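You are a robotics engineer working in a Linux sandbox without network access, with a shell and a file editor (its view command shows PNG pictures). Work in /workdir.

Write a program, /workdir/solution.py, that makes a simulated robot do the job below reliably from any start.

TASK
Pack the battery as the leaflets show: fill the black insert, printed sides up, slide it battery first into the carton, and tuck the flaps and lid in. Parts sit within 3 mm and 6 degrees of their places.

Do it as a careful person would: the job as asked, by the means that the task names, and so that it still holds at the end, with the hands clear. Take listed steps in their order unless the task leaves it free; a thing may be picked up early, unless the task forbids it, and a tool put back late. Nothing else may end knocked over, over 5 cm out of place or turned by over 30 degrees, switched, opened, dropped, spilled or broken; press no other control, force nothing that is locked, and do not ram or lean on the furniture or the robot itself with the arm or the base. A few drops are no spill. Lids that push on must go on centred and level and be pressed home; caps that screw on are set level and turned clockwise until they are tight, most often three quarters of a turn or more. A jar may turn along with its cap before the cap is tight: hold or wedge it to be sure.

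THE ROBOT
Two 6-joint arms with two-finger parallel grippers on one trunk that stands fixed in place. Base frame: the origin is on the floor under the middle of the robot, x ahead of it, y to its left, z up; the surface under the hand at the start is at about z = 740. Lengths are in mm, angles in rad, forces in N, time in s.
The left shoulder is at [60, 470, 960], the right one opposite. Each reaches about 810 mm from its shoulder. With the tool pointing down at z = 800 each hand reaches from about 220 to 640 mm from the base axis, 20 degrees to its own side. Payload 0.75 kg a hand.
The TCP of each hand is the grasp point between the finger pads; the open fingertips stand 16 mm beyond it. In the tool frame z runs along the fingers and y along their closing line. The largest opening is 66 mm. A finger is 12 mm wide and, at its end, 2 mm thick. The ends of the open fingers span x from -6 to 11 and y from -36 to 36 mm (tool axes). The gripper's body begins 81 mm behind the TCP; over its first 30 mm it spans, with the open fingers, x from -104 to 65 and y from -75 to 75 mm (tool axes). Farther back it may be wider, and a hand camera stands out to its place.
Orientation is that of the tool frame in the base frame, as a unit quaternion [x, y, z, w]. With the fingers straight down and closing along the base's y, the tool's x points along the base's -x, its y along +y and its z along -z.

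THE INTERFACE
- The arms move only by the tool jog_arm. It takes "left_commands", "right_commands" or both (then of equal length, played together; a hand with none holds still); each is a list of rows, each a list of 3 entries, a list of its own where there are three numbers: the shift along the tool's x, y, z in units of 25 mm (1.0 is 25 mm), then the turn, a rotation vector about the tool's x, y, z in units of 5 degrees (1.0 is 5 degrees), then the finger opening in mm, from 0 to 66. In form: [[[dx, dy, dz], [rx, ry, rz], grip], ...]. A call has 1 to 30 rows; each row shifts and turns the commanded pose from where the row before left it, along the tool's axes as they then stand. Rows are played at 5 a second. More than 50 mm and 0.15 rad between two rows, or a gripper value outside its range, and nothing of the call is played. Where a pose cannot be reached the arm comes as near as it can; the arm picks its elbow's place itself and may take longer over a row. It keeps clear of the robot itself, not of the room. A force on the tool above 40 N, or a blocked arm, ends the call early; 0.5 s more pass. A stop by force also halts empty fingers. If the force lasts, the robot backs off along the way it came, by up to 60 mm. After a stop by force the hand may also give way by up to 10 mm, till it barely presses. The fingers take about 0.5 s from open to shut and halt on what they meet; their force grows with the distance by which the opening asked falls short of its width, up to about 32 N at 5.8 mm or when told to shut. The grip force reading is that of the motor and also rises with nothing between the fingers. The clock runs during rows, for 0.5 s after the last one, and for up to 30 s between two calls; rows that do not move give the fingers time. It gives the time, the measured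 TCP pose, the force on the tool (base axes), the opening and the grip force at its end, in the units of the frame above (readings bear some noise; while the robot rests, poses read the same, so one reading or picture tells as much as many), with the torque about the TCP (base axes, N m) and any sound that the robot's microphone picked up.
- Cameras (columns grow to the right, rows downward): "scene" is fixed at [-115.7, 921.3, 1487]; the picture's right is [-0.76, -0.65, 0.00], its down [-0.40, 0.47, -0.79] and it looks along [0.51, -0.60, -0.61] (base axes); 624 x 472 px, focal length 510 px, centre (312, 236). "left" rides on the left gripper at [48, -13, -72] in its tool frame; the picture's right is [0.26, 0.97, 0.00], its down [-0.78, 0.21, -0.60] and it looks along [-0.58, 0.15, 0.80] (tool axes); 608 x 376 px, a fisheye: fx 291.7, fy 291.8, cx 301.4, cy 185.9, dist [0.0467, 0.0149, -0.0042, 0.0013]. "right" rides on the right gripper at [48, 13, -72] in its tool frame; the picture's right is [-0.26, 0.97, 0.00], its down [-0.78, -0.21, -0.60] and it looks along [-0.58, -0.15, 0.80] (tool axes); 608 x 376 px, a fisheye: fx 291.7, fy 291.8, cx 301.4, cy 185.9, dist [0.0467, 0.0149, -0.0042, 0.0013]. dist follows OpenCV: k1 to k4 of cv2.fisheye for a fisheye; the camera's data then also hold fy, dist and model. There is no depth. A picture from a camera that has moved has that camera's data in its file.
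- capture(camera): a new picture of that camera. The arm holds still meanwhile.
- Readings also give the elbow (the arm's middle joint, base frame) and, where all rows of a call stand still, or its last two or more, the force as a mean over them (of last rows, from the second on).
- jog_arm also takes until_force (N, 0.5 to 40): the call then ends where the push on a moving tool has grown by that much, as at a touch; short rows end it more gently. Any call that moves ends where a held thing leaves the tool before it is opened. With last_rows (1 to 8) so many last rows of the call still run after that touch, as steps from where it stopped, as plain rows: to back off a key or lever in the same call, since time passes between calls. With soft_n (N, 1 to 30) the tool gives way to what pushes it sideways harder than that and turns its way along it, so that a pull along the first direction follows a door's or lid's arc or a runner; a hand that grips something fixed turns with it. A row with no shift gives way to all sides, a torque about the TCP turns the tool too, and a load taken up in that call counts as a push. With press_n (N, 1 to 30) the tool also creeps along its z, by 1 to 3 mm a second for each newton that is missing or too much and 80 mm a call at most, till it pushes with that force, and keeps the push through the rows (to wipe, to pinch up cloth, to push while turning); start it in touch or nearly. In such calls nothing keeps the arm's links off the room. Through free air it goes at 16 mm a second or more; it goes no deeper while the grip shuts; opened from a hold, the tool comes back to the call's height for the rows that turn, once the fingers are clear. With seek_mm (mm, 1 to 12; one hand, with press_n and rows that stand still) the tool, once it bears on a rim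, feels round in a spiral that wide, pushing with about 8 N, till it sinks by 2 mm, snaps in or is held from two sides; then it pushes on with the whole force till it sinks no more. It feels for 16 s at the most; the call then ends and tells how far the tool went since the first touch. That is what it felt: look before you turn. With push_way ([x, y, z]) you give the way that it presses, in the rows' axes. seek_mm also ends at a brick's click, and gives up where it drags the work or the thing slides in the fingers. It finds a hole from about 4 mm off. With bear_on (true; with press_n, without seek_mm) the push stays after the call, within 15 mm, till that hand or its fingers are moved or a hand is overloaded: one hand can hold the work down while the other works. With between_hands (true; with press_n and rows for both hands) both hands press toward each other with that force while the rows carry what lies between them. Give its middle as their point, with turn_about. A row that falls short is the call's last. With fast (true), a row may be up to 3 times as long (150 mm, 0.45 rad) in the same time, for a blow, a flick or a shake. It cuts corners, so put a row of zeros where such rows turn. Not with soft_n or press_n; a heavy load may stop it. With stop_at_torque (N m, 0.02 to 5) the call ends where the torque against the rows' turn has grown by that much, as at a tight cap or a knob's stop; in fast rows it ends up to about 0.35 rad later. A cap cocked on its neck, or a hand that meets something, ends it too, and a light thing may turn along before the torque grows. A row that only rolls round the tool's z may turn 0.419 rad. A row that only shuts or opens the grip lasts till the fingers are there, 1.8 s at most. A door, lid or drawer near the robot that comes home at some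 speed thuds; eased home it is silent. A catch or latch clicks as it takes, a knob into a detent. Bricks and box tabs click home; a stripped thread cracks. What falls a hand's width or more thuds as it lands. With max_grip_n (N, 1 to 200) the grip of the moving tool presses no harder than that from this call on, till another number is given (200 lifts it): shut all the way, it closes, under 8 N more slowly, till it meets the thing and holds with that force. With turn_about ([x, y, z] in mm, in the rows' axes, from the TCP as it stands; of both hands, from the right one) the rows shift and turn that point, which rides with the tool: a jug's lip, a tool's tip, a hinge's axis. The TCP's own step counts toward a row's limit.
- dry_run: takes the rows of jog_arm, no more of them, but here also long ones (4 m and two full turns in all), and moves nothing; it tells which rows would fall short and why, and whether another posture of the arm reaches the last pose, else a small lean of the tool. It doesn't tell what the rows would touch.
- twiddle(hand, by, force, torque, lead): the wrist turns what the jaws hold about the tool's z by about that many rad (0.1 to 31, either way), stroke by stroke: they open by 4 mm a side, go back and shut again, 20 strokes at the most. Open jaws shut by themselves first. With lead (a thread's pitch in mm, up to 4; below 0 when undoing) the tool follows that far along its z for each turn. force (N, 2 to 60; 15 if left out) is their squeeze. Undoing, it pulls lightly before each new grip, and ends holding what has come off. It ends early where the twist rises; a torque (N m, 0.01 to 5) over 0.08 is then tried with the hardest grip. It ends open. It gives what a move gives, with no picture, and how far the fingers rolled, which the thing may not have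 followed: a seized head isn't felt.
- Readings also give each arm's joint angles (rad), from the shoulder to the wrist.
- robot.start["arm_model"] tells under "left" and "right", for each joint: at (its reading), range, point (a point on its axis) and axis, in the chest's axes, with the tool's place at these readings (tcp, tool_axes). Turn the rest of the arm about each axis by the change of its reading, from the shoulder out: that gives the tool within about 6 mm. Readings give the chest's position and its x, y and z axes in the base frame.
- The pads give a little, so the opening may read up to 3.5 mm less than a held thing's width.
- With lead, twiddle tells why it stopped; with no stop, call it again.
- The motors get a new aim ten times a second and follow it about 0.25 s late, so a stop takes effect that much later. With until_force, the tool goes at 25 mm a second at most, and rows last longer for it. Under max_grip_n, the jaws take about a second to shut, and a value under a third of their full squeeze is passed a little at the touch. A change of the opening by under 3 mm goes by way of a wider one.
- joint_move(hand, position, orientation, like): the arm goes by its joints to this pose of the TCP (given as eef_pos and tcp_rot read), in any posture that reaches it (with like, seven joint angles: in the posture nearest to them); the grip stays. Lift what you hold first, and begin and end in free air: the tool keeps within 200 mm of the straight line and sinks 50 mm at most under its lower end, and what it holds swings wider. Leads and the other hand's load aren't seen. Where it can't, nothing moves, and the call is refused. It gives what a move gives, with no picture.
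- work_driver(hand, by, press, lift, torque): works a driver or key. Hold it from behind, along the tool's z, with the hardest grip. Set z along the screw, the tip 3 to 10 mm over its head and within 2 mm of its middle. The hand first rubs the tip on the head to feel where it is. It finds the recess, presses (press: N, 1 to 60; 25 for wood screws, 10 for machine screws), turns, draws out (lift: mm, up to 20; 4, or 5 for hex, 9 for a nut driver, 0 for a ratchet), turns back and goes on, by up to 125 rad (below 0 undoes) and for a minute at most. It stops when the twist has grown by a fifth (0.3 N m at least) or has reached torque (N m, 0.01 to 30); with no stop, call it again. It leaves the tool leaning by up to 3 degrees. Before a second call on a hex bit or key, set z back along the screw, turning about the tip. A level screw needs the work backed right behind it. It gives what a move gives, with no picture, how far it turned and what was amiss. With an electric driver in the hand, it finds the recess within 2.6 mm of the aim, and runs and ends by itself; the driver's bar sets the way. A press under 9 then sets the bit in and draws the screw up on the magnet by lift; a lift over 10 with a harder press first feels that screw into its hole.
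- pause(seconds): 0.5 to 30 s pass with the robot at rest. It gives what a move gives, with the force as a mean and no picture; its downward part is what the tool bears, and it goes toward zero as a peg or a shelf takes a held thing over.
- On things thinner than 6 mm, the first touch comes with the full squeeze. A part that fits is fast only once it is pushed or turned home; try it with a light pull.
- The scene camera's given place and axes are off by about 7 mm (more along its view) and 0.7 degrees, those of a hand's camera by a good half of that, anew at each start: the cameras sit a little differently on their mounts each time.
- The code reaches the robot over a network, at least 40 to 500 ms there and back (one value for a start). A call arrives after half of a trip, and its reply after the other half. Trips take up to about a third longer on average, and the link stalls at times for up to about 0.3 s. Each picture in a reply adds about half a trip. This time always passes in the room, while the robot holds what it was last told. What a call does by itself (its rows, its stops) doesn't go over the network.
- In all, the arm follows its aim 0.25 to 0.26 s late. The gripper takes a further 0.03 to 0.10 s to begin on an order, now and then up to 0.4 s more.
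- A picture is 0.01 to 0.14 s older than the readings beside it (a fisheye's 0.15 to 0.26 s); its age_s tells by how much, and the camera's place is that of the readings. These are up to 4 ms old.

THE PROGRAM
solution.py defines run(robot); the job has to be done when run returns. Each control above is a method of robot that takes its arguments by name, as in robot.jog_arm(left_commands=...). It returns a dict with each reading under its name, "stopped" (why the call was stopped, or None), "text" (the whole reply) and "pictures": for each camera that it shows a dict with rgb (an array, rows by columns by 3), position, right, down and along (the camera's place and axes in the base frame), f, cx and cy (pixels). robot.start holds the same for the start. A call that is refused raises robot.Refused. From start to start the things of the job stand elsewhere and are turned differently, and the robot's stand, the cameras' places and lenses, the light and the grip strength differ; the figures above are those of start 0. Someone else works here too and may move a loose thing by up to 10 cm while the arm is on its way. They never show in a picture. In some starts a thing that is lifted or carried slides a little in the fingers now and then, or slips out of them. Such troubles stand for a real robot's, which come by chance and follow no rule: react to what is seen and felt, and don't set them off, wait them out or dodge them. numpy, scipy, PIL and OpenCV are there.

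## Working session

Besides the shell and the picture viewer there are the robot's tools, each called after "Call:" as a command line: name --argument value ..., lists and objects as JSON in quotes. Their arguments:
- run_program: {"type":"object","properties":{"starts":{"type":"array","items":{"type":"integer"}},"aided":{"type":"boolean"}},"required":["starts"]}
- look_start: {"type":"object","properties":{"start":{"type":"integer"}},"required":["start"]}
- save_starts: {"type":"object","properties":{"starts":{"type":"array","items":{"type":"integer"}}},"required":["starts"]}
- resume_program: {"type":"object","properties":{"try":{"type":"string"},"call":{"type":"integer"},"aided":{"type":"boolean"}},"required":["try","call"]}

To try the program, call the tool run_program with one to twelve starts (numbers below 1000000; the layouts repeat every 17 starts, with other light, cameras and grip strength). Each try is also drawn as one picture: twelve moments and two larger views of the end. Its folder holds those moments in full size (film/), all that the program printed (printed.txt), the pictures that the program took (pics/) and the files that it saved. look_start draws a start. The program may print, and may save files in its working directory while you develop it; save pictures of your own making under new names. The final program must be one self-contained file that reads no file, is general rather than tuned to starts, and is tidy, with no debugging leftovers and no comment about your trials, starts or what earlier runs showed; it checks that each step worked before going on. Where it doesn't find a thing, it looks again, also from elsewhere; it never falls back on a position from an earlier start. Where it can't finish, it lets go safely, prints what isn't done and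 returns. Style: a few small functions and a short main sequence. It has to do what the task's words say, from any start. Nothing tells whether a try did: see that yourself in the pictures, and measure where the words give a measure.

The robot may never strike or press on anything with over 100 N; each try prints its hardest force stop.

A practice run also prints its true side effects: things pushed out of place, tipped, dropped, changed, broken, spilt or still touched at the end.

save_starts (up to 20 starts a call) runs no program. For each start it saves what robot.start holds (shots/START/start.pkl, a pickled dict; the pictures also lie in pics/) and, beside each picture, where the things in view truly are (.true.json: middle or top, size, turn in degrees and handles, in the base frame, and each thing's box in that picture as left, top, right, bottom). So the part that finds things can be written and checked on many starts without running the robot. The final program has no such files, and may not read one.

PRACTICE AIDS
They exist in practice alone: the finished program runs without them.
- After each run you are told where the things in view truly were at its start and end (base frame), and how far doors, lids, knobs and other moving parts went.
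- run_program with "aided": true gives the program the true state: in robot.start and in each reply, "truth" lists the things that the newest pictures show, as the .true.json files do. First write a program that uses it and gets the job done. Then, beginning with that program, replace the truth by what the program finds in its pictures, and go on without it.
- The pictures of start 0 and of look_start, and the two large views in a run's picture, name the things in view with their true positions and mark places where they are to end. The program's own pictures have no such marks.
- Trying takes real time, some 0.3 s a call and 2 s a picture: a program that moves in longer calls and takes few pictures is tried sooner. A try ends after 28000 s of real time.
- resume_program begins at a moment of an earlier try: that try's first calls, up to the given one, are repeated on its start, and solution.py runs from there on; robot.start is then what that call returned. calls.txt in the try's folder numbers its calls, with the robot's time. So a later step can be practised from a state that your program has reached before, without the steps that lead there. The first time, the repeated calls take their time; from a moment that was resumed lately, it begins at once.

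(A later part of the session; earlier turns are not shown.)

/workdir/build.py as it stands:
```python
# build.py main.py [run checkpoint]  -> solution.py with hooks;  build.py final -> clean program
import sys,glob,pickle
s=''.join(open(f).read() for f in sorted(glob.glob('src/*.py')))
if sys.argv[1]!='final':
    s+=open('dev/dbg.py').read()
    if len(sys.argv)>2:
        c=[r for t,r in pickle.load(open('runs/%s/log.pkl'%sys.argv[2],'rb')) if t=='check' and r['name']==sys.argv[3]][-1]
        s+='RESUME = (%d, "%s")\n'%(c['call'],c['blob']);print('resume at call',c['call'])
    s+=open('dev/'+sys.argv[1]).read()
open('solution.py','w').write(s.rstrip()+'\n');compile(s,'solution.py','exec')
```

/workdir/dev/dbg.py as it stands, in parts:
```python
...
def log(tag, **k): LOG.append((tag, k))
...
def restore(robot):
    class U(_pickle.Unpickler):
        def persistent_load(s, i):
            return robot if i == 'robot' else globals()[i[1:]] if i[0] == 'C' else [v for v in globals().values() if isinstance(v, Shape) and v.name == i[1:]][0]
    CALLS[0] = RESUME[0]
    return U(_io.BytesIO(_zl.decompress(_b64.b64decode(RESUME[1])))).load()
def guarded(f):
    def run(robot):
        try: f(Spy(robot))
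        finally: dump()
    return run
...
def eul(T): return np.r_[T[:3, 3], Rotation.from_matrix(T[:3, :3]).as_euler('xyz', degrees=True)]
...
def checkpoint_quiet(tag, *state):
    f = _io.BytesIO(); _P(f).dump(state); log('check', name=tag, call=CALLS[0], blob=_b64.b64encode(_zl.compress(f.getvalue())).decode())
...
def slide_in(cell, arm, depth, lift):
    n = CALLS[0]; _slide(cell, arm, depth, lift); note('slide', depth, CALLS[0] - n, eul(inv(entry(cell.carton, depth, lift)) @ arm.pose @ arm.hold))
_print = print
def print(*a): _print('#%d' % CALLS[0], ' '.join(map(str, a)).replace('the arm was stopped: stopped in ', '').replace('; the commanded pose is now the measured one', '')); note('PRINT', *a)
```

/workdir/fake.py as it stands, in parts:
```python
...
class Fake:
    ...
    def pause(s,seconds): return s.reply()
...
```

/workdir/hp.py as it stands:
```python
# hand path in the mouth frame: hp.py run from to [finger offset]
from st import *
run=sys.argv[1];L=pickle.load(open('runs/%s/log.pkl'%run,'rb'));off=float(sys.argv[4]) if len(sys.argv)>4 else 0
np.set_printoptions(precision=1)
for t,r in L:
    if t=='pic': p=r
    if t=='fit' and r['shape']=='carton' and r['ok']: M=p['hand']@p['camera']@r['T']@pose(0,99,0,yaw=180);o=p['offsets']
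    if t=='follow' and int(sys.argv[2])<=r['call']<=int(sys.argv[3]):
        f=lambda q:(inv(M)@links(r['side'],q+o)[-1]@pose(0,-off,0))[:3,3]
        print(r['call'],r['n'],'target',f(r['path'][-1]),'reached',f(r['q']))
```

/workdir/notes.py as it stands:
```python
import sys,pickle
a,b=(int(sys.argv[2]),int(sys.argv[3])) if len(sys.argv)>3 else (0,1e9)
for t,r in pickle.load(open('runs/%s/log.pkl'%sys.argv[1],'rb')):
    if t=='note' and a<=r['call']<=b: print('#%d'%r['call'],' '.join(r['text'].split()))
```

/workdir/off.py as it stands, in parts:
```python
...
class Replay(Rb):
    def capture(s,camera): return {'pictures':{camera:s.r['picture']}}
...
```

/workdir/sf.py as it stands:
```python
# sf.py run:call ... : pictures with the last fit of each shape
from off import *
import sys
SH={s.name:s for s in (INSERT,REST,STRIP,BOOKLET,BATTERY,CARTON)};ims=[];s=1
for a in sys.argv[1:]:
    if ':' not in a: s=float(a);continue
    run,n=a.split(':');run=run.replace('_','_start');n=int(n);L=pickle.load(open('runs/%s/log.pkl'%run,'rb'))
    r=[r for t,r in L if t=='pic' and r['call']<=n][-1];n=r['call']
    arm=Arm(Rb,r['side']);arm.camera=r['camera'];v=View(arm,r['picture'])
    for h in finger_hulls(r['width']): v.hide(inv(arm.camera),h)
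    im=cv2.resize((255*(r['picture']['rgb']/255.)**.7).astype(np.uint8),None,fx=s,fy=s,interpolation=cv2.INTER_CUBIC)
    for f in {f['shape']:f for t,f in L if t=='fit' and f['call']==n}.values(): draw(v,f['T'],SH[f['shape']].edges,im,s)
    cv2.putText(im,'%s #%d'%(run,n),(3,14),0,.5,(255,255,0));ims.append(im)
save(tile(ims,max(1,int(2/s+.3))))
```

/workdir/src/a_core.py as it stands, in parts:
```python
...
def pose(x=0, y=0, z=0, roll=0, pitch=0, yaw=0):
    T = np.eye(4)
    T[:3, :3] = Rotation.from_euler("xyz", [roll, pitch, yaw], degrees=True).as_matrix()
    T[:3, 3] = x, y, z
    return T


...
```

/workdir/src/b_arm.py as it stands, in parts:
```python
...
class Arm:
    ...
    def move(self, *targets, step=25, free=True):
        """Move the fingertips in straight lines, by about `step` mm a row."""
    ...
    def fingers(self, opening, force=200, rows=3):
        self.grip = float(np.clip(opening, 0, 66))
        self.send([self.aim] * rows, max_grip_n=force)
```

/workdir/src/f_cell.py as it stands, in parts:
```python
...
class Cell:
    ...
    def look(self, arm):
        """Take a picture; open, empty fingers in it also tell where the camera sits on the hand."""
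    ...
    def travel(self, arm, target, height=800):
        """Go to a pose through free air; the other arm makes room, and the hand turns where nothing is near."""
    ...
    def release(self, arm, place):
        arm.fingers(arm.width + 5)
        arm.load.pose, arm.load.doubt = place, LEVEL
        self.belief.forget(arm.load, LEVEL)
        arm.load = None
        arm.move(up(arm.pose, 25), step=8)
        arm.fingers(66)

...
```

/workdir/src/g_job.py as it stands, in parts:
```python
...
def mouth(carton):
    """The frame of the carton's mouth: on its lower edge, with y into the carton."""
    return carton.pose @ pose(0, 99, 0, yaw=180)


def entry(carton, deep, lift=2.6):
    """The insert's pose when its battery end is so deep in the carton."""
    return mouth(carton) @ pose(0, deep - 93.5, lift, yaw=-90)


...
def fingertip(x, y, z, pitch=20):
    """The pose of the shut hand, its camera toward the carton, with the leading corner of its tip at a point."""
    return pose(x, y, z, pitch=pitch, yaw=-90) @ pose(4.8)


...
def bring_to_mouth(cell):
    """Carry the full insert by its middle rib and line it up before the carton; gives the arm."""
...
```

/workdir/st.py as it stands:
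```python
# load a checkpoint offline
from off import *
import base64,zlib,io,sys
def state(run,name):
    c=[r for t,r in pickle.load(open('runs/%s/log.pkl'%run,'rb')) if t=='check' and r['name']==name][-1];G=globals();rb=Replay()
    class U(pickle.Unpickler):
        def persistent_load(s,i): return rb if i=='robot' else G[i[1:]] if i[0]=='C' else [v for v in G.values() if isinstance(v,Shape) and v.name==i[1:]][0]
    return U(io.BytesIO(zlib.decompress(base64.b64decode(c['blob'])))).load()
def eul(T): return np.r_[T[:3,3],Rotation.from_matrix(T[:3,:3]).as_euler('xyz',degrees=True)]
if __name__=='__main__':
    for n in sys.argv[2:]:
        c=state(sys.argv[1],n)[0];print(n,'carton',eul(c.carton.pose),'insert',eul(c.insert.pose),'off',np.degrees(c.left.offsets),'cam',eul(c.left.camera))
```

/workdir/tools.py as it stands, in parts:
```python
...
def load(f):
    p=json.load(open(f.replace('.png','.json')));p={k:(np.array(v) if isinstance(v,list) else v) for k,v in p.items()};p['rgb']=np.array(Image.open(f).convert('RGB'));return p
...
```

View /workdir/runs/032_start3/film.png

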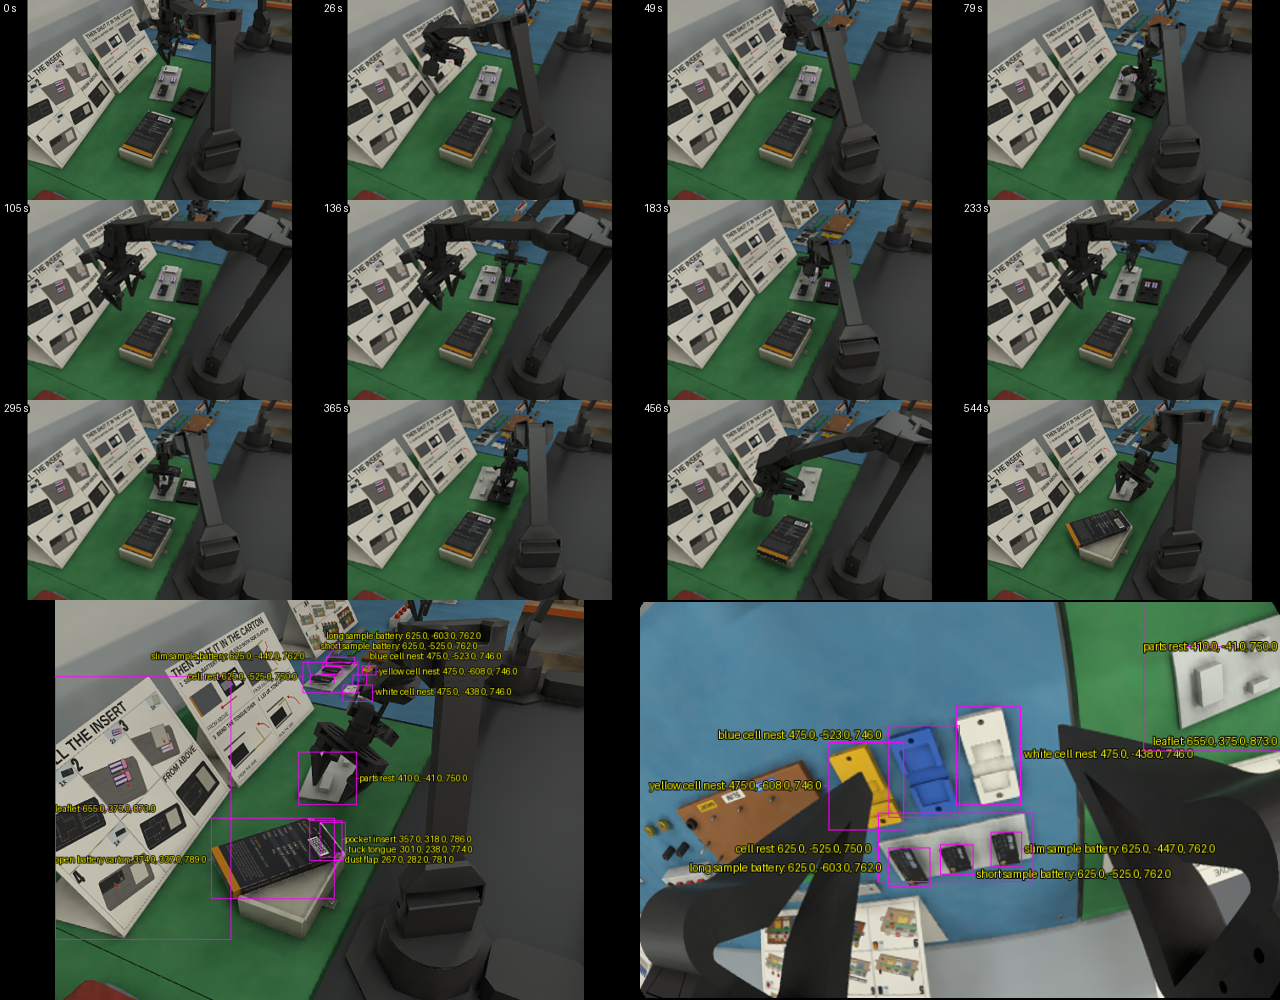

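```bash
cd /workdir; python3 hp.py 032_start3 199 214; python3 hp.py 032_start13 225 245; python3 notes.py 032_start13 215 250; ls runs/032_start3 runs/032_start3/film; sed -n 195,216p runs/032_start3/calls.txt | cut -c1-200
```

```text
199 1 target [   0.5 -107.8   14.1] reached [   0.7 -107.4   14. ]
200 5 target [  0.5 -95.8  14. ] reached [  -1.7 -106.1   17.5]
201 5 target [   0.5 -112.4   15.6] reached [   0.3 -110.    14.6]
202 5 target [  0.5 -95.8  15.5] reached [ -0.5 -97.5  15.3]
203 14 target [  0.5 -59.8  13.8] reached [  0.9 -60.3  14.2]
204 16 target [  0.5 -16.9  13.6] reached [  0.2 -18.7  13.3]
206 5 target [  0.5 -19.4  38.4] reached [  0.4 -20.4  37.8]
209 28 target [  -0.5 -118.7    5.3] reached [  -0.4 -119.8    4.1]
211 44 target [-0.5  6.9  7.8] reached [0.3 5.1 8.8]
212 5 target [ -0.5 -28.6  38.8] reached [  1.4 -29.4  39. ]
213 8 target [ 71.4 -11.6  33.7] reached [ 71.9 -12.5  32.2]
226 46 target [   0.6 -150.3   17.4] reached [   0.2 -151.4   17.7]
228 12 target [   0.6 -117.6   15.3] reached [   1.6 -118.6   14.5]
230 4 target [   0.4 -108.4   13.7] reached [   1.1 -109.7   14.2]
232 1 target [   0.2 -108.6   13.8] reached [   0.4 -108.1   13.9]
233 5 target [  0.3 -96.6  13.8] reached [  0.7 -96.6  14.2]
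234 13 target [  0.3 -60.6  13.6] reached [  0.4 -61.   14. ]
235 16 target [  0.3 -17.6  13.4] reached [ -0.2 -18.2  14.1]
237 5 target [ -0.6 -18.4  39.1] reached [ -3.  -17.4  38.9]
239 19 target [  -0.  -119.6    4.9] reached [  -1.  -120.5    5.7]
241 44 target [-0.   6.1  7.3] reached [-0.4  1.9  9.7]
242 5 target [ -0.1 -29.4  38.4] reached [ -0.  -30.2  40.2]
243 8 target [ 72.  -12.4  33.5] reached [ 73.2 -12.4  33.2]
245 7 target [ 71.9 -12.9   6.7] reached [ 70.2 -12.9   7.6]
#220 settle 5 [ 0.28 -0.45 -0.57] [-0.12 0.01 0.03]
#222 fingers (10.600000000000001, 200) w 16.1 [-0.37 0.52 0.05] F 19.2
#222 GRASP left insert level [ 284.57 105.47 739.69 -0.01 -0.01 -100.94] grip [12.3 0. 9.62 0. 5. 90. ] got [12.33 -0.43 10.82]
#224 hold insert w 16.1 1.00 96/96 [ 0.23 -0.85 -0.21 -0.63 0.32 0.1 ] hand [12.04 0.27 11.1 -0.15 4.51 89.97]
#227 hold insert w 16.1 1.00 96/96 [-0.04 -0.23 0.04 0.13 -0.04 -0.12] hand [12.09 0.55 11.05 -0.11 4.65 90.09]
#227 track l carton True 0.98 64/64 [-0.79 0.28 -0.01 -0.03 -0.01 -0.14]
#229 hold insert w 16.1 1.00 95/95 [-0.02 0.07 -0.04 -0.1 -0.02 0.09] hand [12.12 0.43 11.09 -0.09 4.55 90. ]
#229 track l carton True 1.00 88/88 [ 0.15 0.27 0.05 -0.05 -0.08 0.03]
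#231 hold insert w 16.1 0.85 83/95 [-0.05 0.1 -0.04 -0.13 -0.03 0.14] hand [12.17 0.28 11.12 -0.06 4.42 89.86]
#231 track l carton True 1.00 98/98 [-0.06 0.2 0.06 -0.04 -0.09 -0. ]
#232 settle 0 [0.19 0.48 0.06] [ 0.01 -0.12 0.19]
#233 slide 9 1 [ 0. 0.42 0.28 0.12 -0.2 0.13]
#234 slide 45 1 [ 0.48 0.15 0.37 0.12 -0.19 0.02]
#235 slide 88 1 [ 0.63 -0.46 0.66 -0.13 -0.13 -0.04]
#236 fingers (21.1,) w 21.3 [-0.37 -0.16 0.01] F 0.1
#238 fingers (66,) w 65.9 [ 0.77 -0.41 0.37] F 0.2
#244 track l carton True 0.75 49/58 [-0.44 -0.23 -0.24 -0.01 0.02 0.36]
#249 track l carton False 0.57 88/115 [-0.64 -6.82 0.76 0. 0.06 -1.75]
runs/032_start3:
calls.txt
film
film.png
log.pkl
pics
printed.txt
solution.py

runs/032_start3/film:
00_0s.png
01_26s.png
02_49s.png
03_79s.png
04_105s.png
05_136s.png
06_183s.png
07_233s.png
08_295s.png
09_365s.png
10_456s.png
11_544s.png
195 375.8 s jog_arm
196 375.9 s capture
197 378.1 s jog_arm
198 378.2 s capture
199 379.9 s jog_arm
200 382.1 s jog_arm
201 384.4 s jog_arm
202 386.6 s jog_arm
203 390.6 s jog_arm
204 395.2 s jog_arm
205 396.6 s jog_arm
206 398.9 s jog_arm
207 400.6 s jog_arm
208 404.6 s jog_arm
209 408.3 s jog_arm
210 413.8 s jog_arm
211 419.0 s jog_arm
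212 421.5 s jog_arm
213 424.3 s jog_arm
214 424.4 s capture
215 427.2 s jog_arm
216 431.1 s jog_arm
```

```bash
cd /workdir; ls dev; cat dev/z1.py; python3 - <<'E'
import pickle
for run in ('032_start3','032_start13','032_start8'):
    L=pickle.load(open('runs/%s/log.pkl'%run,'rb'))
    print(run,[(r['name'],r['call']) for t,r in L if t=='check'])
L=pickle.load(open('runs/032_start13/log.pkl','rb'))
for t,r in L:
    if t=='pic' and r['call'] in (231,244):
        for x in r['truth']: print(r['call'],{k:v for k,v in x.items() if k!='box'})
E
```

```text
base0.py
base1.py
dbg.py
e1.py
e2.py
e3.py
e4.py
edge0.py
kin.py
x1.py
x2.py
x3.py
x4.py
x5.py
y1.py
y2.py
y3.py
y4.py
y5.py
y6.py
y7.py
z1.py
run = guarded(run)
032_start3 [('survey', 2), ('load_carton', 23), ('fill0', 44), ('fill1', 72), ('fill2', 105), ('fill3', 132), ('start_insert', 170), ('push_home', 207), ('fold_flaps', 212), ('trouble1', 222), ('trouble2', 236), ('trouble3', 241), ('trouble4', 259)]
032_start13 [('survey', 2), ('load_carton', 29), ('trouble1', 57), ('fill0', 87), ('fill1', 111), ('fill2', 138), ('fill3', 175), ('start_insert', 206), ('push_home', 238), ('fold_flaps', 242), ('trouble2', 252), ('trouble3', 272), ('tuck_lid', 289), ('trouble4', 302), ('trouble5', 315), ('trouble6', 335), ('trouble7', 355), ('trouble8', 369)]
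032_start8 [('survey', 2), ('load_carton', 23), ('fill0', 40), ('fill1', 64), ('fill2', 94), ('fill3', 126), ('start_insert', 169), ('trouble1', 192), ('start_insert', 199), ('trouble2', 222), ('start_insert', 235), ('trouble3', 256), ('start_insert', 265), ('trouble4', 291), ('start_insert', 294), ('trouble5', 316), ('fill2', 376), ('start_insert', 409), ('push_home', 447), ('fold_flaps', 451), ('tuck_lid', 463)]
231 {'name': 'pocket insert', 'centre': [320.0, 244.0, 782.0], 'size': [187.0, 100.0, 14.0], 'yaw': -90.0, 'tilt': 1, 'foot_top_z': [774.0, 790.0]}
231 {'name': 'replacement battery', 'centre': [321.0, 283.0, 784.0], 'size': [86.0, 37.0, 5.0], 'yaw': -90.0, 'tilt': 1, 'foot_top_z': [781.0, 787.0]}
231 {'name': 'warranty booklet', 'centre': [321.0, 194.0, 784.0], 'size': [56.0, 72.0, 3.0], 'yaw': -90.0, 'tilt': 1, 'foot_top_z': [782.0, 787.0]}
231 {'name': 'open battery carton', 'centre': [320.0, 440.0, 780.0], 'size': [109.0, 198.0, 20.0], 'yaw': 180.0, 'tilt': 0, 'foot_top_z': [770.0, 790.0]}
231 {'name': 'tuck tongue', 'centre': [320.0, 316.0, 768.0], 'handles': [[320.0, 311.0, 768.0]], 'moves': 'turns', 'axis': [1.0, 0.0, 0.0], 'pivot': [320.0, 323.0, 768.0], 'now': 80.0, 'shut_open': [-20.0, 90.0]}
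231 {'name': 'carton lid', 'centre': [320.0, 331.0, 769.0], 'handles': [[320.0, 323.0, 768.0]], 'moves': 'turns', 'axis': [1.0, 0.0, 0.0], 'pivot': [320.0, 339.0, 771.0], 'now': 100.0, 'shut_open': [0.0, 175.0]}
231 {'name': 'dust flap', 'centre': [264.0, 332.0, 781.0], 'handles': [[263.0, 326.0, 781.0]], 'moves': 'turns', 'axis': [0.0, 0.0, -1.0], 'pivot': [266.0, 341.0, 781.0], 'now': 105.0, 'shut_open': [0.0, 150.0]}
231 {'name': 'parts rest', 'centre': [399.0, 40.0, 750.0], 'size': [290.0, 110.0, 20.0], 'yaw': -99.0, 'tilt': 0, 'foot_top_z': [740.0, 760.0]}
231 {'name': 'blue cell nest', 'centre': [475.0, -423.0, 746.0], 'size': [54.0, 126.0, 12.0], 'yaw': -90.0, 'tilt': 0, 'foot_top_z': [740.0, 752.0]}
231 {'name': 'yellow cell nest', 'centre': [475.0, -508.0, 746.0], 'size': [54.0, 126.0, 12.0], 'yaw': -90.0, 'tilt': 0, 'foot_top_z': [740.0, 752.0]}
231 {'name': 'white cell nest', 'centre': [475.0, -338.0, 746.0], 'size': [54.0, 126.0, 12.0], 'yaw': -90.0, 'tilt': 0, 'foot_top_z': [740.0, 752.0]}
231 {'name': 'short sample battery', 'centre': [625.0, -425.0, 762.0], 'size': [58.0, 38.0, 5.0], 'yaw': 0.0, 'tilt': 0, 'foot_top_z': [760.0, 765.0]}
231 {'name': 'leaflet', 'centre': [649.0, 14.0, 873.0], 'size': [420.0, 193.0, 265.0], 'yaw': -92.0, 'tilt': 0, 'foot_top_z': [740.0, 1005.0]}
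231 {'name': 'slim sample battery', 'centre': [625.0, -347.0, 762.0], 'size': [70.0, 34.0, 5.0], 'yaw': 0.0, 'tilt': 0, 'foot_top_z': [760.0, 765.0]}
231 {'name': 'cell rest', 'centre': [625.0, -425.0, 750.0], 'size': [230.0, 100.0, 20.0], 'yaw': -90.0, 'tilt': 0, 'foot_top_z': [740.0, 760.0]}
231 {'name': 'leaflet', 'centre': [653.0, 476.0, 873.0], 'size': [420.0, 193.0, 265.0], 'yaw': -88.0, 'tilt': 0, 'foot_top_z': [740.0, 1005.0]}
244 {'name': 'pocket insert', 'centre': [319.0, 347.0, 777.0], 'size': [187.0, 100.0, 14.0], 'yaw': -91.0, 'tilt': 5, 'foot_top_z': [762.0, 792.0]}
244 {'name': 'replacement battery', 'centre': [321.0, 386.0, 783.0], 'size': [86.0, 37.0, 5.0], 'yaw': -91.0, 'tilt': 5, 'foot_top_z': [777.0, 789.0]}
244 {'name': 'warranty booklet', 'centre': [318.0, 297.0, 774.0], 'size': [56.0, 72.0, 3.0], 'yaw': -91.0, 'tilt': 5, 'foot_top_z': [770.0, 778.0]}
244 {'name': 'open battery carton', 'centre': [320.0, 447.0, 788.0], 'size': [109.0, 198.0, 20.0], 'yaw': -180.0, 'tilt': 5, 'foot_top_z': [769.0, 807.0]}
244 {'name': 'dust flap', 'centre': [377.0, 340.0, 779.0], 'handles': [[378.0, 334.0, 778.0]], 'moves': 'turns', 'axis': [0.0, -0.09, 1.0], 'pivot': [374.0, 349.0, 780.0], 'now': 105.0, 'shut_open': [0.0, 150.0]}
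244 {'name': 'tuck tongue', 'centre': [321.0, 325.0, 765.0], 'handles': [[321.0, 320.0, 764.0]], 'moves': 'turns', 'axis': [1.0, 0.0, 0.0], 'pivot': [321.0, 332.0, 765.0], 'now': 80.0, 'shut_open': [-20.0, 90.0]}
244 {'name': 'carton lid', 'centre': [321.0, 340.0, 767.0], 'handles': [[321.0, 332.0, 765.0]], 'moves': 'turns', 'axis': [1.0, 0.0, 0.0], 'pivot': [321.0, 348.0, 770.0], 'now': 100.1, 'shut_open': [0.0, 175.0]}
244 {'name': 'dust flap', 'centre': [265.0, 339.0, 779.0], 'handles': [[263.0, 334.0, 778.0]], 'moves': 'turns', 'axis': [0.0, 0.09, -1.0], 'pivot': [267.0, 348.0, 779.0], 'now': 105.0, 'shut_open': [0.0, 150.0]}
244 {'name': 'parts rest', 'centre': [399.0, 40.0, 750.0], 'size': [290.0, 110.0, 20.0], 'yaw': -99.0, 'tilt': 0, 'foot_top_z': [740.0, 760.0]}
244 {'name': 'leaflet', 'centre': [653.0, 476.0, 873.0], 'size': [420.0, 193.0, 265.0], 'yaw': -88.0, 'tilt': 0, 'foot_top_z': [740.0, 1005.0]}
244 {'name': 'blue cell nest', 'centre': [475.0, -423.0, 746.0], 'size': [54.0, 126.0, 12.0], 'yaw': -90.0, 'tilt': 0, 'foot_top_z': [740.0, 752.0]}
244 {'name': 'yellow cell nest', 'centre': [475.0, -508.0, 746.0], 'size': [54.0, 126.0, 12.0], 'yaw': -90.0, 'tilt': 0, 'foot_top_z': [740.0, 752.0]}
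244 {'name': 'white cell nest', 'centre': [475.0, -338.0, 746.0], 'size': [54.0, 126.0, 12.0], 'yaw': -90.0, 'tilt': 0, 'foot_top_z': [740.0, 752.0]}
244 {'name': 'short sample battery', 'centre': [625.0, -425.0, 762.0], 'size': [58.0, 38.0, 5.0], 'yaw': 0.0, 'tilt': 0, 'foot_top_z': [760.0, 765.0]}
244 {'name': 'slim sample battery', 'centre': [625.0, -347.0, 762.0], 'size': [70.0, 34.0, 5.0], 'yaw': 0.0, 'tilt': 0, 'foot_top_z': [760.0, 765.0]}
244 {'name': 'cell rest', 'centre': [625.0, -425.0, 750.0], 'size': [230.0, 100.0, 20.0], 'yaw': -90.0, 'tilt': 0, 'foot_top_z': [740.0, 760.0]}
```

```bash
cd /workdir; cat >> dev/dbg.py <<'E'
def truth(robot, tag=''):
    T = robot.capture(camera='scene')['truth'] + robot.capture(camera='left')['truth']
    d = {t['name']: t for t in T}
    _print(tag, *['%s %s y%s t%s z%s' % (n.split()[-1], d[n]['centre'], d[n]['yaw'], d[n]['tilt'], d[n]['foot_top_z']) for n in ('pocket insert', 'open battery carton') if n in d])
E
cat > dev/p1.py <<'E'
def run(robot):
    cell, = restore(robot)
    truth(robot, 'released')
    arm, at = cell.left, mouth(cell.carton)
    arm.grip = 0
    cell.travel(arm, at @ fingertip(0, -115, 6, 15), 810)
    truth(robot, 'before')
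    stops = np.linspace(-115, 10, 6)
    for start, end in zip(stops, stops[1:]):
        for y, z in ((start - 3, 6), (end, 10)):
            arm.move(at @ fingertip(0, y, z, np.interp(y, [-110, -15], [15, 35])), step=6, free=False)
            truth(robot, '%d %d -> %s' % (y, z, (inv(at) @ arm.pose @ pose(-4.8))[:3, 3]))
run = guarded(run)
E
python3 build.py p1.py 032_start13 push_home
```

```text
resume at call 238
```

Call:
resume_program --try "032_start13" --call 238 --aided true

```text
start 13: the program ran to its end; ended at 553 s after 35 calls; force stops 0; side effects: rp carton is still touched; picture: runs/033_start13/film.png
truly, at the start (base frame, mm): pocket insert middle [227.0, 86.0, 747.0], turned -74.0 degrees; replacement battery middle [412.0, 129.0, 762.0], turned -99.0 degrees; warranty booklet middle [383.0, -59.0, 761.0], turned -99.0 degrees; adhesive strip pack middle [367.0, 34.0, 761.0], turned -99.0 degrees; adhesive strip pack middle [427.0, 25.0, 761.0], turned -99.0 degrees; open battery carton middle [320.0, 440.0, 780.0], turned 180.0 degrees; dust flap middle [376.0, 332.0, 781.0], turned to 105.0 degrees (shut 0.0, open 150.0); tuck tongue middle [320.0, 316.0, 768.0], turned to 80.0 degrees (shut -20.0, open 90.0); carton lid middle [320.0, 331.0, 769.0], turned to 100.0 degrees (shut 0.0, open 175.0); dust flap middle [264.0, 332.0, 781.0], turned to 105.0 degrees (shut 0.0, open 150.0); parts rest middle [399.0, 40.0, 750.0], turned -99.0 degrees; leaflet middle [649.0, 14.0, 873.0], turned -92.0 degrees; white cell nest middle [475.0, -338.0, 746.0], turned -90.0 degrees; leaflet middle [653.0, 476.0, 873.0], turned -88.0 degrees
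truly, at the end (base frame, mm): open battery carton middle [321.0, 440.0, 781.0], turned 180.0 degrees; carton lid middle [321.0, 331.0, 771.0], turned to 100.3 degrees (shut 0.0, open 175.0); tuck tongue middle [321.0, 317.0, 770.0], turned to 80.0 degrees (shut -20.0, open 90.0); dust flap middle [265.0, 333.0, 783.0], turned to 105.0 degrees (shut 0.0, open 150.0); dust flap middle [377.0, 333.0, 783.0], turned to 105.0 degrees (shut 0.0, open 150.0); blue cell nest middle [475.0, -423.0, 746.0], turned -90.0 degrees; yellow cell nest middle [475.0, -508.0, 746.0], turned -90.0 degrees; parts rest middle [399.0, 40.0, 750.0], turned -99.0 degrees; white cell nest middle [475.0, -338.0, 746.0], turned -90.0 degrees; leaflet middle [653.0, 476.0, 873.0], turned -88.0 degrees; short sample battery middle [625.0, -425.0, 762.0], turned 0.0 degrees; long sample battery middle [625.0, -503.0, 762.0], turned 0.0 degrees; slim sample battery middle [625.0, -347.0, 762.0], turned 0.0 degrees; cell rest middle [625.0, -425.0, 750.0], turned -90.0 degrees
truly, parts that move: dust flap turns from 0 (shut) to 150 (open) degrees: 105 at the start, 105 to 105 on the way, 105 at the end; tuck tongue turns from -20 (shut) to 90 (open) degrees: 80 at the start, 80 to 80 on the way, 80 at the end; carton lid turns from 0 (shut) to 175 (open) degrees: 100 at the start, 100 to 100.3 on the way, 100.3 at the end; dust flap turns from 0 (shut) to 150 (open) degrees: 105 at the start, 105 to 105 on the way, 105 at the end; dust flap turns from 0 (shut) to 150 (open) degrees: 105 at the start, 105 to 105 on the way, 105 at the end; dust flap turns from 0 (shut) to 150 (open) degrees: 105 at the start, 105 to 105 on the way, 105 at the end; dust flap turns from 0 (shut) to 150 (open) degrees: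 105 at the start, 105 to 105 on the way, 105 at the end; dust flap turns from 0 (shut) to 150 (open) degrees: 105 at the start, 105 to 105 on the way, 105 at the end
released insert [320.0, 335.0, 778.0] y-90.0 t2 z[768.0, 787.0] carton [320.0, 440.0, 782.0] y-180.0 t2 z[769.0, 795.0]
before insert [320.0, 335.0, 778.0] y-90.0 t2 z[768.0, 787.0] carton [320.0, 440.0, 782.0] y-180.0 t2 z[769.0, 795.0]
-118 6 -> [   0.34 -116.95    7.61] insert [320.0, 335.0, 778.0] y-90.0 t2 z[768.0, 787.0] carton [320.0, 440.0, 782.0] y-180.0 t2 z[769.0, 795.0]
-90 10 -> [ -0.73 -90.67  10.59] insert [320.0, 345.0, 778.0] y-90.0 t1 z[769.0, 787.0] carton [320.0, 440.0, 782.0] y180.0 t1 z[769.0, 795.0]
-93 6 -> [  1.5  -93.95   6.79] insert [320.0, 345.0, 779.0] y-90.0 t0 z[772.0, 785.0] carton [320.0, 440.0, 780.0] y180.0 t0 z[770.0, 790.0]
-65 10 -> [ -1.61 -73.16   9.18] insert [319.0, 362.0, 778.0] y-90.0 t0 z[772.0, 785.0] carton [320.0, 440.0, 780.0] y180.0 t0 z[770.0, 790.0]
-68 6 -> [ -2.71 -73.17   6.13] insert [319.0, 362.0, 778.0] y-90.0 t0 z[772.0, 785.0] carton [320.0, 440.0, 780.0] y180.0 t0 z[770.0, 790.0]
-40 10 -> [ -1.09 -39.3   10.31] insert [321.0, 398.0, 779.0] y-90.0 t0 z[772.0, 785.0] carton [321.0, 440.0, 780.0] y-180.0 t0 z[770.0, 790.0]
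-43 6 -> [ -0.19 -43.05   7.56] insert [321.0, 398.0, 779.0] y-90.0 t0 z[772.0, 785.0] carton [321.0, 440.0, 780.0] y-180.0 t0 z[770.0, 790.0]
-15 10 -> [ -0.05 -15.21   9.36] insert [321.0, 420.0, 778.0] y-90.0 t0 z[772.0, 785.0] carton [321.0, 440.0, 780.0] y180.0 t0 z[770.0, 790.0]
-18 6 -> [  0.49 -19.22   5.74] insert [321.0, 420.0, 779.0] y-90.0 t0 z[772.0, 785.0] carton [321.0, 440.0, 780.0] y180.0 t0 z[770.0, 790.0]
10 10 -> [-0.07  3.52 10.03] insert [321.0, 439.0, 779.0] y-90.0 t0 z[772.0, 787.0] carton [321.0, 440.0, 781.0] y180.0 t0 z[770.0, 792.0]
```

```bash
cd /workdir; cat > dev/p2.py <<'E'
def run(robot):
    cell, = restore(robot)
    arm = bring_to_mouth(cell)
    truth(robot, 'lined')
    for goal, lift in ((9, 2.6), (45, 2.4), (88, 2.2)):
        slide_in(cell, arm, goal, lift)
        truth(robot, 'slid %d %s' % (goal, eul(inv(entry(cell.carton, goal, 0)) @ arm.pose @ arm.hold)))
    arm.fingers(arm.width + 5)
    truth(robot, 'opened')
    robot.pause(seconds=5)
    truth(robot, 'waited')
    cell.release(arm, entry(cell.carton, 88, 1))
    truth(robot, 'released')
    robot.pause(seconds=15)
    truth(robot, 'waited')
    checkpoint_quiet('push_home', cell)
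    v = cell.look(arm)
run = guarded(run)
E
python3 build.py p2.py 032_start3 start_insert
```

```text
resume at call 170
```

Call:
resume_program --try "032_start3" --call 170 --aided true

```text
start 3: the program ran to its end; ended at 430 s after 59 calls; force stops 0; side effects: none; picture: runs/034_start3/film.png
truly, at the start (base frame, mm): pocket insert middle [255.0, 60.0, 747.0], turned -95.0 degrees; replacement battery middle [392.0, 47.0, 762.0], turned -79.0 degrees; warranty booklet middle [430.0, -139.0, 761.0], turned -79.0 degrees; adhesive strip pack middle [383.0, -57.0, 761.0], turned -79.0 degrees; adhesive strip pack middle [441.0, -45.0, 761.0], turned -79.0 degrees; open battery carton middle [320.0, 340.0, 780.0], turned 180.0 degrees; dust flap middle [376.0, 232.0, 781.0], turned to 105.0 degrees (shut 0.0, open 150.0); tuck tongue middle [320.0, 216.0, 768.0], turned to 80.0 degrees (shut -20.0, open 90.0); dust flap middle [264.0, 232.0, 781.0], turned to 105.0 degrees (shut 0.0, open 150.0); carton lid middle [320.0, 231.0, 769.0], turned to 100.0 degrees (shut 0.0, open 175.0); parts rest middle [410.0, -41.0, 750.0], turned -79.0 degrees; leaflet middle [672.0, -73.0, 873.0], turned -90.0 degrees; white cell nest middle [475.0, -438.0, 746.0], turned -90.0 degrees; leaflet middle [655.0, 375.0, 873.0], turned -82.0 degrees; slim sample battery middle [625.0, -447.0, 762.0], turned 0.0 degrees; blue cell nest middle [475.0, -523.0, 746.0], turned -90.0 degrees
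truly, at the end (base frame, mm): pocket insert middle [319.0, 236.0, 779.0], turned -89.0 degrees; replacement battery middle [319.0, 276.0, 781.0], turned -90.0 degrees; warranty booklet middle [320.0, 187.0, 780.0], turned -89.0 degrees; open battery carton middle [320.0, 340.0, 780.0], turned -180.0 degrees; carton lid middle [320.0, 231.0, 769.0], turned to 100.1 degrees (shut 0.0, open 175.0); tuck tongue middle [320.0, 217.0, 768.0], turned to 80.0 degrees (shut -20.0, open 90.0); dust flap middle [264.0, 233.0, 781.0], turned to 105.0 degrees (shut 0.0, open 150.0); dust flap middle [376.0, 233.0, 781.0], turned to 105.0 degrees (shut 0.0, open 150.0); parts rest middle [410.0, -41.0, 750.0], turned -79.0 degrees; white cell nest middle [475.0, -438.0, 746.0], turned -90.0 degrees; blue cell nest middle [475.0, -523.0, 746.0], turned -90.0 degrees; yellow cell nest middle [475.0, -608.0, 746.0], turned -90.0 degrees; leaflet middle [655.0, 375.0, 873.0], turned -82.0 degrees; slim sample battery middle [625.0, -447.0, 762.0], turned 0.0 degrees; short sample battery middle [625.0, -525.0, 762.0], turned 0.0 degrees; cell rest middle [625.0, -525.0, 750.0], turned -90.0 degrees
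truly, parts that move: dust flap turns from 0 (shut) to 150 (open) degrees: 105 at the start, 105 to 105 on the way, 105 at the end; tuck tongue turns from -20 (shut) to 90 (open) degrees: 80 at the start, 80 to 80 on the way, 80 at the end; dust flap turns from 0 (shut) to 150 (open) degrees: 105 at the start, 105 to 105 on the way, 105 at the end; carton lid turns from 0 (shut) to 175 (open) degrees: 100 at the start, 100 to 100.1 on the way, 100.1 at the end; dust flap turns from 0 (shut) to 150 (open) degrees: 105 at the start, 105 to 105 on the way, 105 at the end; dust flap turns from 0 (shut) to 150 (open) degrees: 105 at the start, 105 to 105 on the way, 105 at the end; dust flap turns from 0 (shut) to 150 (open) degrees: 105 at the start, 105 to 105 on the way, 105 at the end
lined insert [318.0, 147.0, 781.0] y-90.0 t1 z[773.0, 789.0] carton [320.0, 340.0, 780.0] y180.0 t0 z[770.0, 790.0]
slid 9 [ 1.06  0.29  2.11  0.16 -0.18 -0.16] insert [319.0, 157.0, 780.0] y-90.0 t1 z[773.0, 788.0] carton [320.0, 340.0, 780.0] y180.0 t0 z[770.0, 790.0]
slid 45 [-2.29 -0.1   3.18  0.24  0.05 -0.09] insert [319.0, 197.0, 782.0] y-90.0 t1 z[774.0, 789.0] carton [320.0, 340.0, 780.0] y180.0 t0 z[770.0, 791.0]
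slid 88 [-0.28 -0.21  1.82 -0.05 -0.05  0.12] insert [318.0, 237.0, 780.0] y-90.0 t1 z[772.0, 788.0] carton [320.0, 340.0, 780.0] y180.0 t0 z[770.0, 790.0]
opened insert [319.0, 236.0, 779.0] y-89.0 t0 z[772.0, 785.0] carton [320.0, 340.0, 780.0] y-180.0 t0 z[770.0, 790.0]
waited insert [319.0, 236.0, 779.0] y-89.0 t0 z[772.0, 785.0] carton [320.0, 340.0, 780.0] y-180.0 t0 z[770.0, 790.0]
released insert [319.0, 236.0, 779.0] y-89.0 t0 z[772.0, 785.0] carton [320.0, 340.0, 780.0] y-180.0 t0 z[770.0, 790.0]
waited insert [319.0, 236.0, 779.0] y-89.0 t0 z[772.0, 785.0] carton [320.0, 340.0, 780.0] y-180.0 t0 z[770.0, 790.0]
```

```bash
cd /workdir; python3 notes.py 032_start14 | grep -n "carton\|band\|PRINT" | tail -32; python3 notes.py 032_start4 | grep -n "carton\|band\|PRINT" | tail -22
```

```text
98:#155 track l carton True 0.98 169/171 [ 0.55 -2.16 0.32 0.06 -0.03 0.16]
99:#157 track l carton True 0.95 138/141 [ 1.83 -1.02 0.38 0.02 -0.08 0.33]
115:#190 track l carton True 0.78 51/51 [-1.37 0.46 -0.14 -0. 0.01 0.05]
117:#195 track l carton True 1.00 114/114 [-0.07 -1.68 0.33 -0.07 0.11 -0.14]
119:#200 track l carton True 0.74 48/48 [ 0.62 0.4 -0.46 -0.05 -0.08 -0. ]
120:#202 track l carton True 0.95 192/197 [ 0.79 0.31 -0.78 0. -0.28 0.24]
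123:#209 track l carton False 0.68 52/66 [-1.33 12.59 0.41 0.05 0.04 -0.18]
125:#212 PRINT Trying again: the carton is not where it was
129:#216 track l carton True 0.94 294/304 [ 0. -0. 0. -0.01 -0. 0. ]
130:#216 track l carton True 0.93 293/304 [-0. 0. -0. -0. -0. -0.]
131:#216 ADOPT carton True [328.65 441.14 772.33 1.24 -0.51 179.97] -> [328.65 441.14 772.33 1.23 -0.51 179.97] astray
132:#218 track l carton True 0.94 188/193 [ 2.43 -2.58 -1.28 -1.2 -0.02 0.3 ]
134:#225 track l carton False 0.67 50/64 [ 1.68 13.07 5.2 -0.74 -3.18 0.58]
136:#228 PRINT Trying again: the carton is not where it was
140:#232 track l carton True 0.93 293/304 [ 0. 0. -0.01 -0. -0.02 -0. ]
141:#232 track l carton True 0.93 293/304 [ 0. -0. -0. 0.01 0.02 0.01]
142:#232 ADOPT carton True [327.67 442.42 771.61 0.87 -0.71 179.97] -> [327.66 442.42 771.6 0.87 -0.72 179.97] astray
143:#234 track l carton True 0.92 188/195 [ 1.87 -1.43 -0.47 -0.79 0.28 0.14]
145:#241 track l carton False 0.64 50/66 [ 1.22 13.02 5.22 -0.78 -3.09 0.39]
147:#244 PRINT Trying again: the carton is not where it was
151:#248 track l carton True 0.95 296/304 [-0. 0. 0. -0. -0.01 -0. ]
152:#248 track l carton True 0.95 296/304 [-0. 0. -0. -0.01 -0.01 -0. ]
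153:#248 ADOPT carton True [ 329.32 443.25 771.55 0.72 -0.25 -179.8 ] -> [ 329.32 443.25 771.55 0.72 -0.26 -179.8 ] astray
154:#250 track l carton True 0.93 185/191 [ 2.4 -0.96 -0.75 -0.51 0.1 -0.26]
156:#257 track l carton False 0.66 51/66 [ 1.15 13.66 5.75 -0.91 -3.31 0.29]
158:#260 PRINT Trying again: the carton is not where it was
162:#264 track l carton True 0.94 295/304 [ 0. -0. -0. -0. -0. -0.]
163:#264 track l carton True 0.94 295/304 [-0. 0. 0. -0. 0. -0.]
164:#264 ADOPT carton True [ 327.27 443.38 771.2 0.74 -0.63 -179.9 ] -> [ 327.27 443.38 771.2 0.74 -0.63 -179.9 ] astray
165:#266 track l carton True 0.96 192/196 [ 0.13 -1.31 0.5 -0.65 0.35 -0.12]
167:#273 track l carton False 0.66 51/66 [-0.77 12.07 0.72 -0.24 0.33 -0.13]
169:#276 PRINT Not done: tuck lid (the carton is not where it was)
165:#239 PRINT Trying again: the carton is not where it was
169:#243 track l carton True 0.83 276/304 [-0. -0. -0. 0.01 -0.01 0. ]
170:#243 track l carton True 0.83 276/304 [-0. 0. 0. -0.01 0.02 0. ]
171:#243 ADOPT carton True [328.75 488.53 771.52 0.19 0. 179.64] -> [328.75 488.53 771.52 0.19 0. 179.64] astray
172:#246 track l carton True 0.60 39/43 [ 0.43 -0.2 -0.13 0.03 0.56 -0.06]
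174:#251 track l carton True 1.00 114/114 [-0.06 0.16 -0.46 -0.08 0.03 -0.2 ]
176:#256 track l carton False 0.60 39/59 [ 0.25 10.55 0.32 -0.36 -0.22 0.06]
178:#259 PRINT Trying again: the carton is not where it was
182:#263 track l carton True 0.81 274/304 [-0. 0. 0.01 -0.01 0.03 -0. ]
183:#263 track l carton True 0.81 274/304 [ 0. -0. -0.01 0. 0. 0. ]
184:#263 ADOPT carton True [327.66 488.81 770.98 0.17 -0.14 179.42] -> [327.66 488.81 770.99 0.16 -0.12 179.42] astray
185:#266 track l carton True 0.61 41/53 [-3.21 7.4 1.82 0.49 1.65 -0.56]
186:#271 track l carton True 1.00 110/110 [-0.13 -8.99 0.36 -1.33 0.01 0.52]
188:#276 track l carton False 0.37 24/49 [-2.11 16.67 -0.9 6.23 -6.5 -4.38]
190:#279 PRINT Trying again: the carton is not where it was
194:#283 track l carton True 0.80 272/304 [-0. 0. 0. -0.01 0.02 -0. ]
195:#283 track l carton True 0.80 272/304 [ 0. -0. -0. 0. -0. 0.]
196:#283 ADOPT carton True [328.33 487.08 772.98 0.52 0.1 179.3 ] -> [328.34 487.08 772.98 0.52 0.12 179.3 ] astray
197:#286 track l carton True 0.60 39/50 [ 0.02 5.33 -0.19 0.34 0.22 -0.12]
198:#291 track l carton True 1.00 111/111 [ 0.56 -9. -0.24 -1.63 -0.27 0.5 ]
200:#296 track l carton False 0.60 39/58 [-0.38 11.1 0.1 0.17 0.34 -0.04]
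202:#299 PRINT Not done: fold flaps (the carton is not where it was)
```

```bash
cd /workdir; python3 sf.py 032_14:200 032_14:209 032_14:202 032_14:190 032_4:256 032_4:246 1
```

```text
(no output)
```

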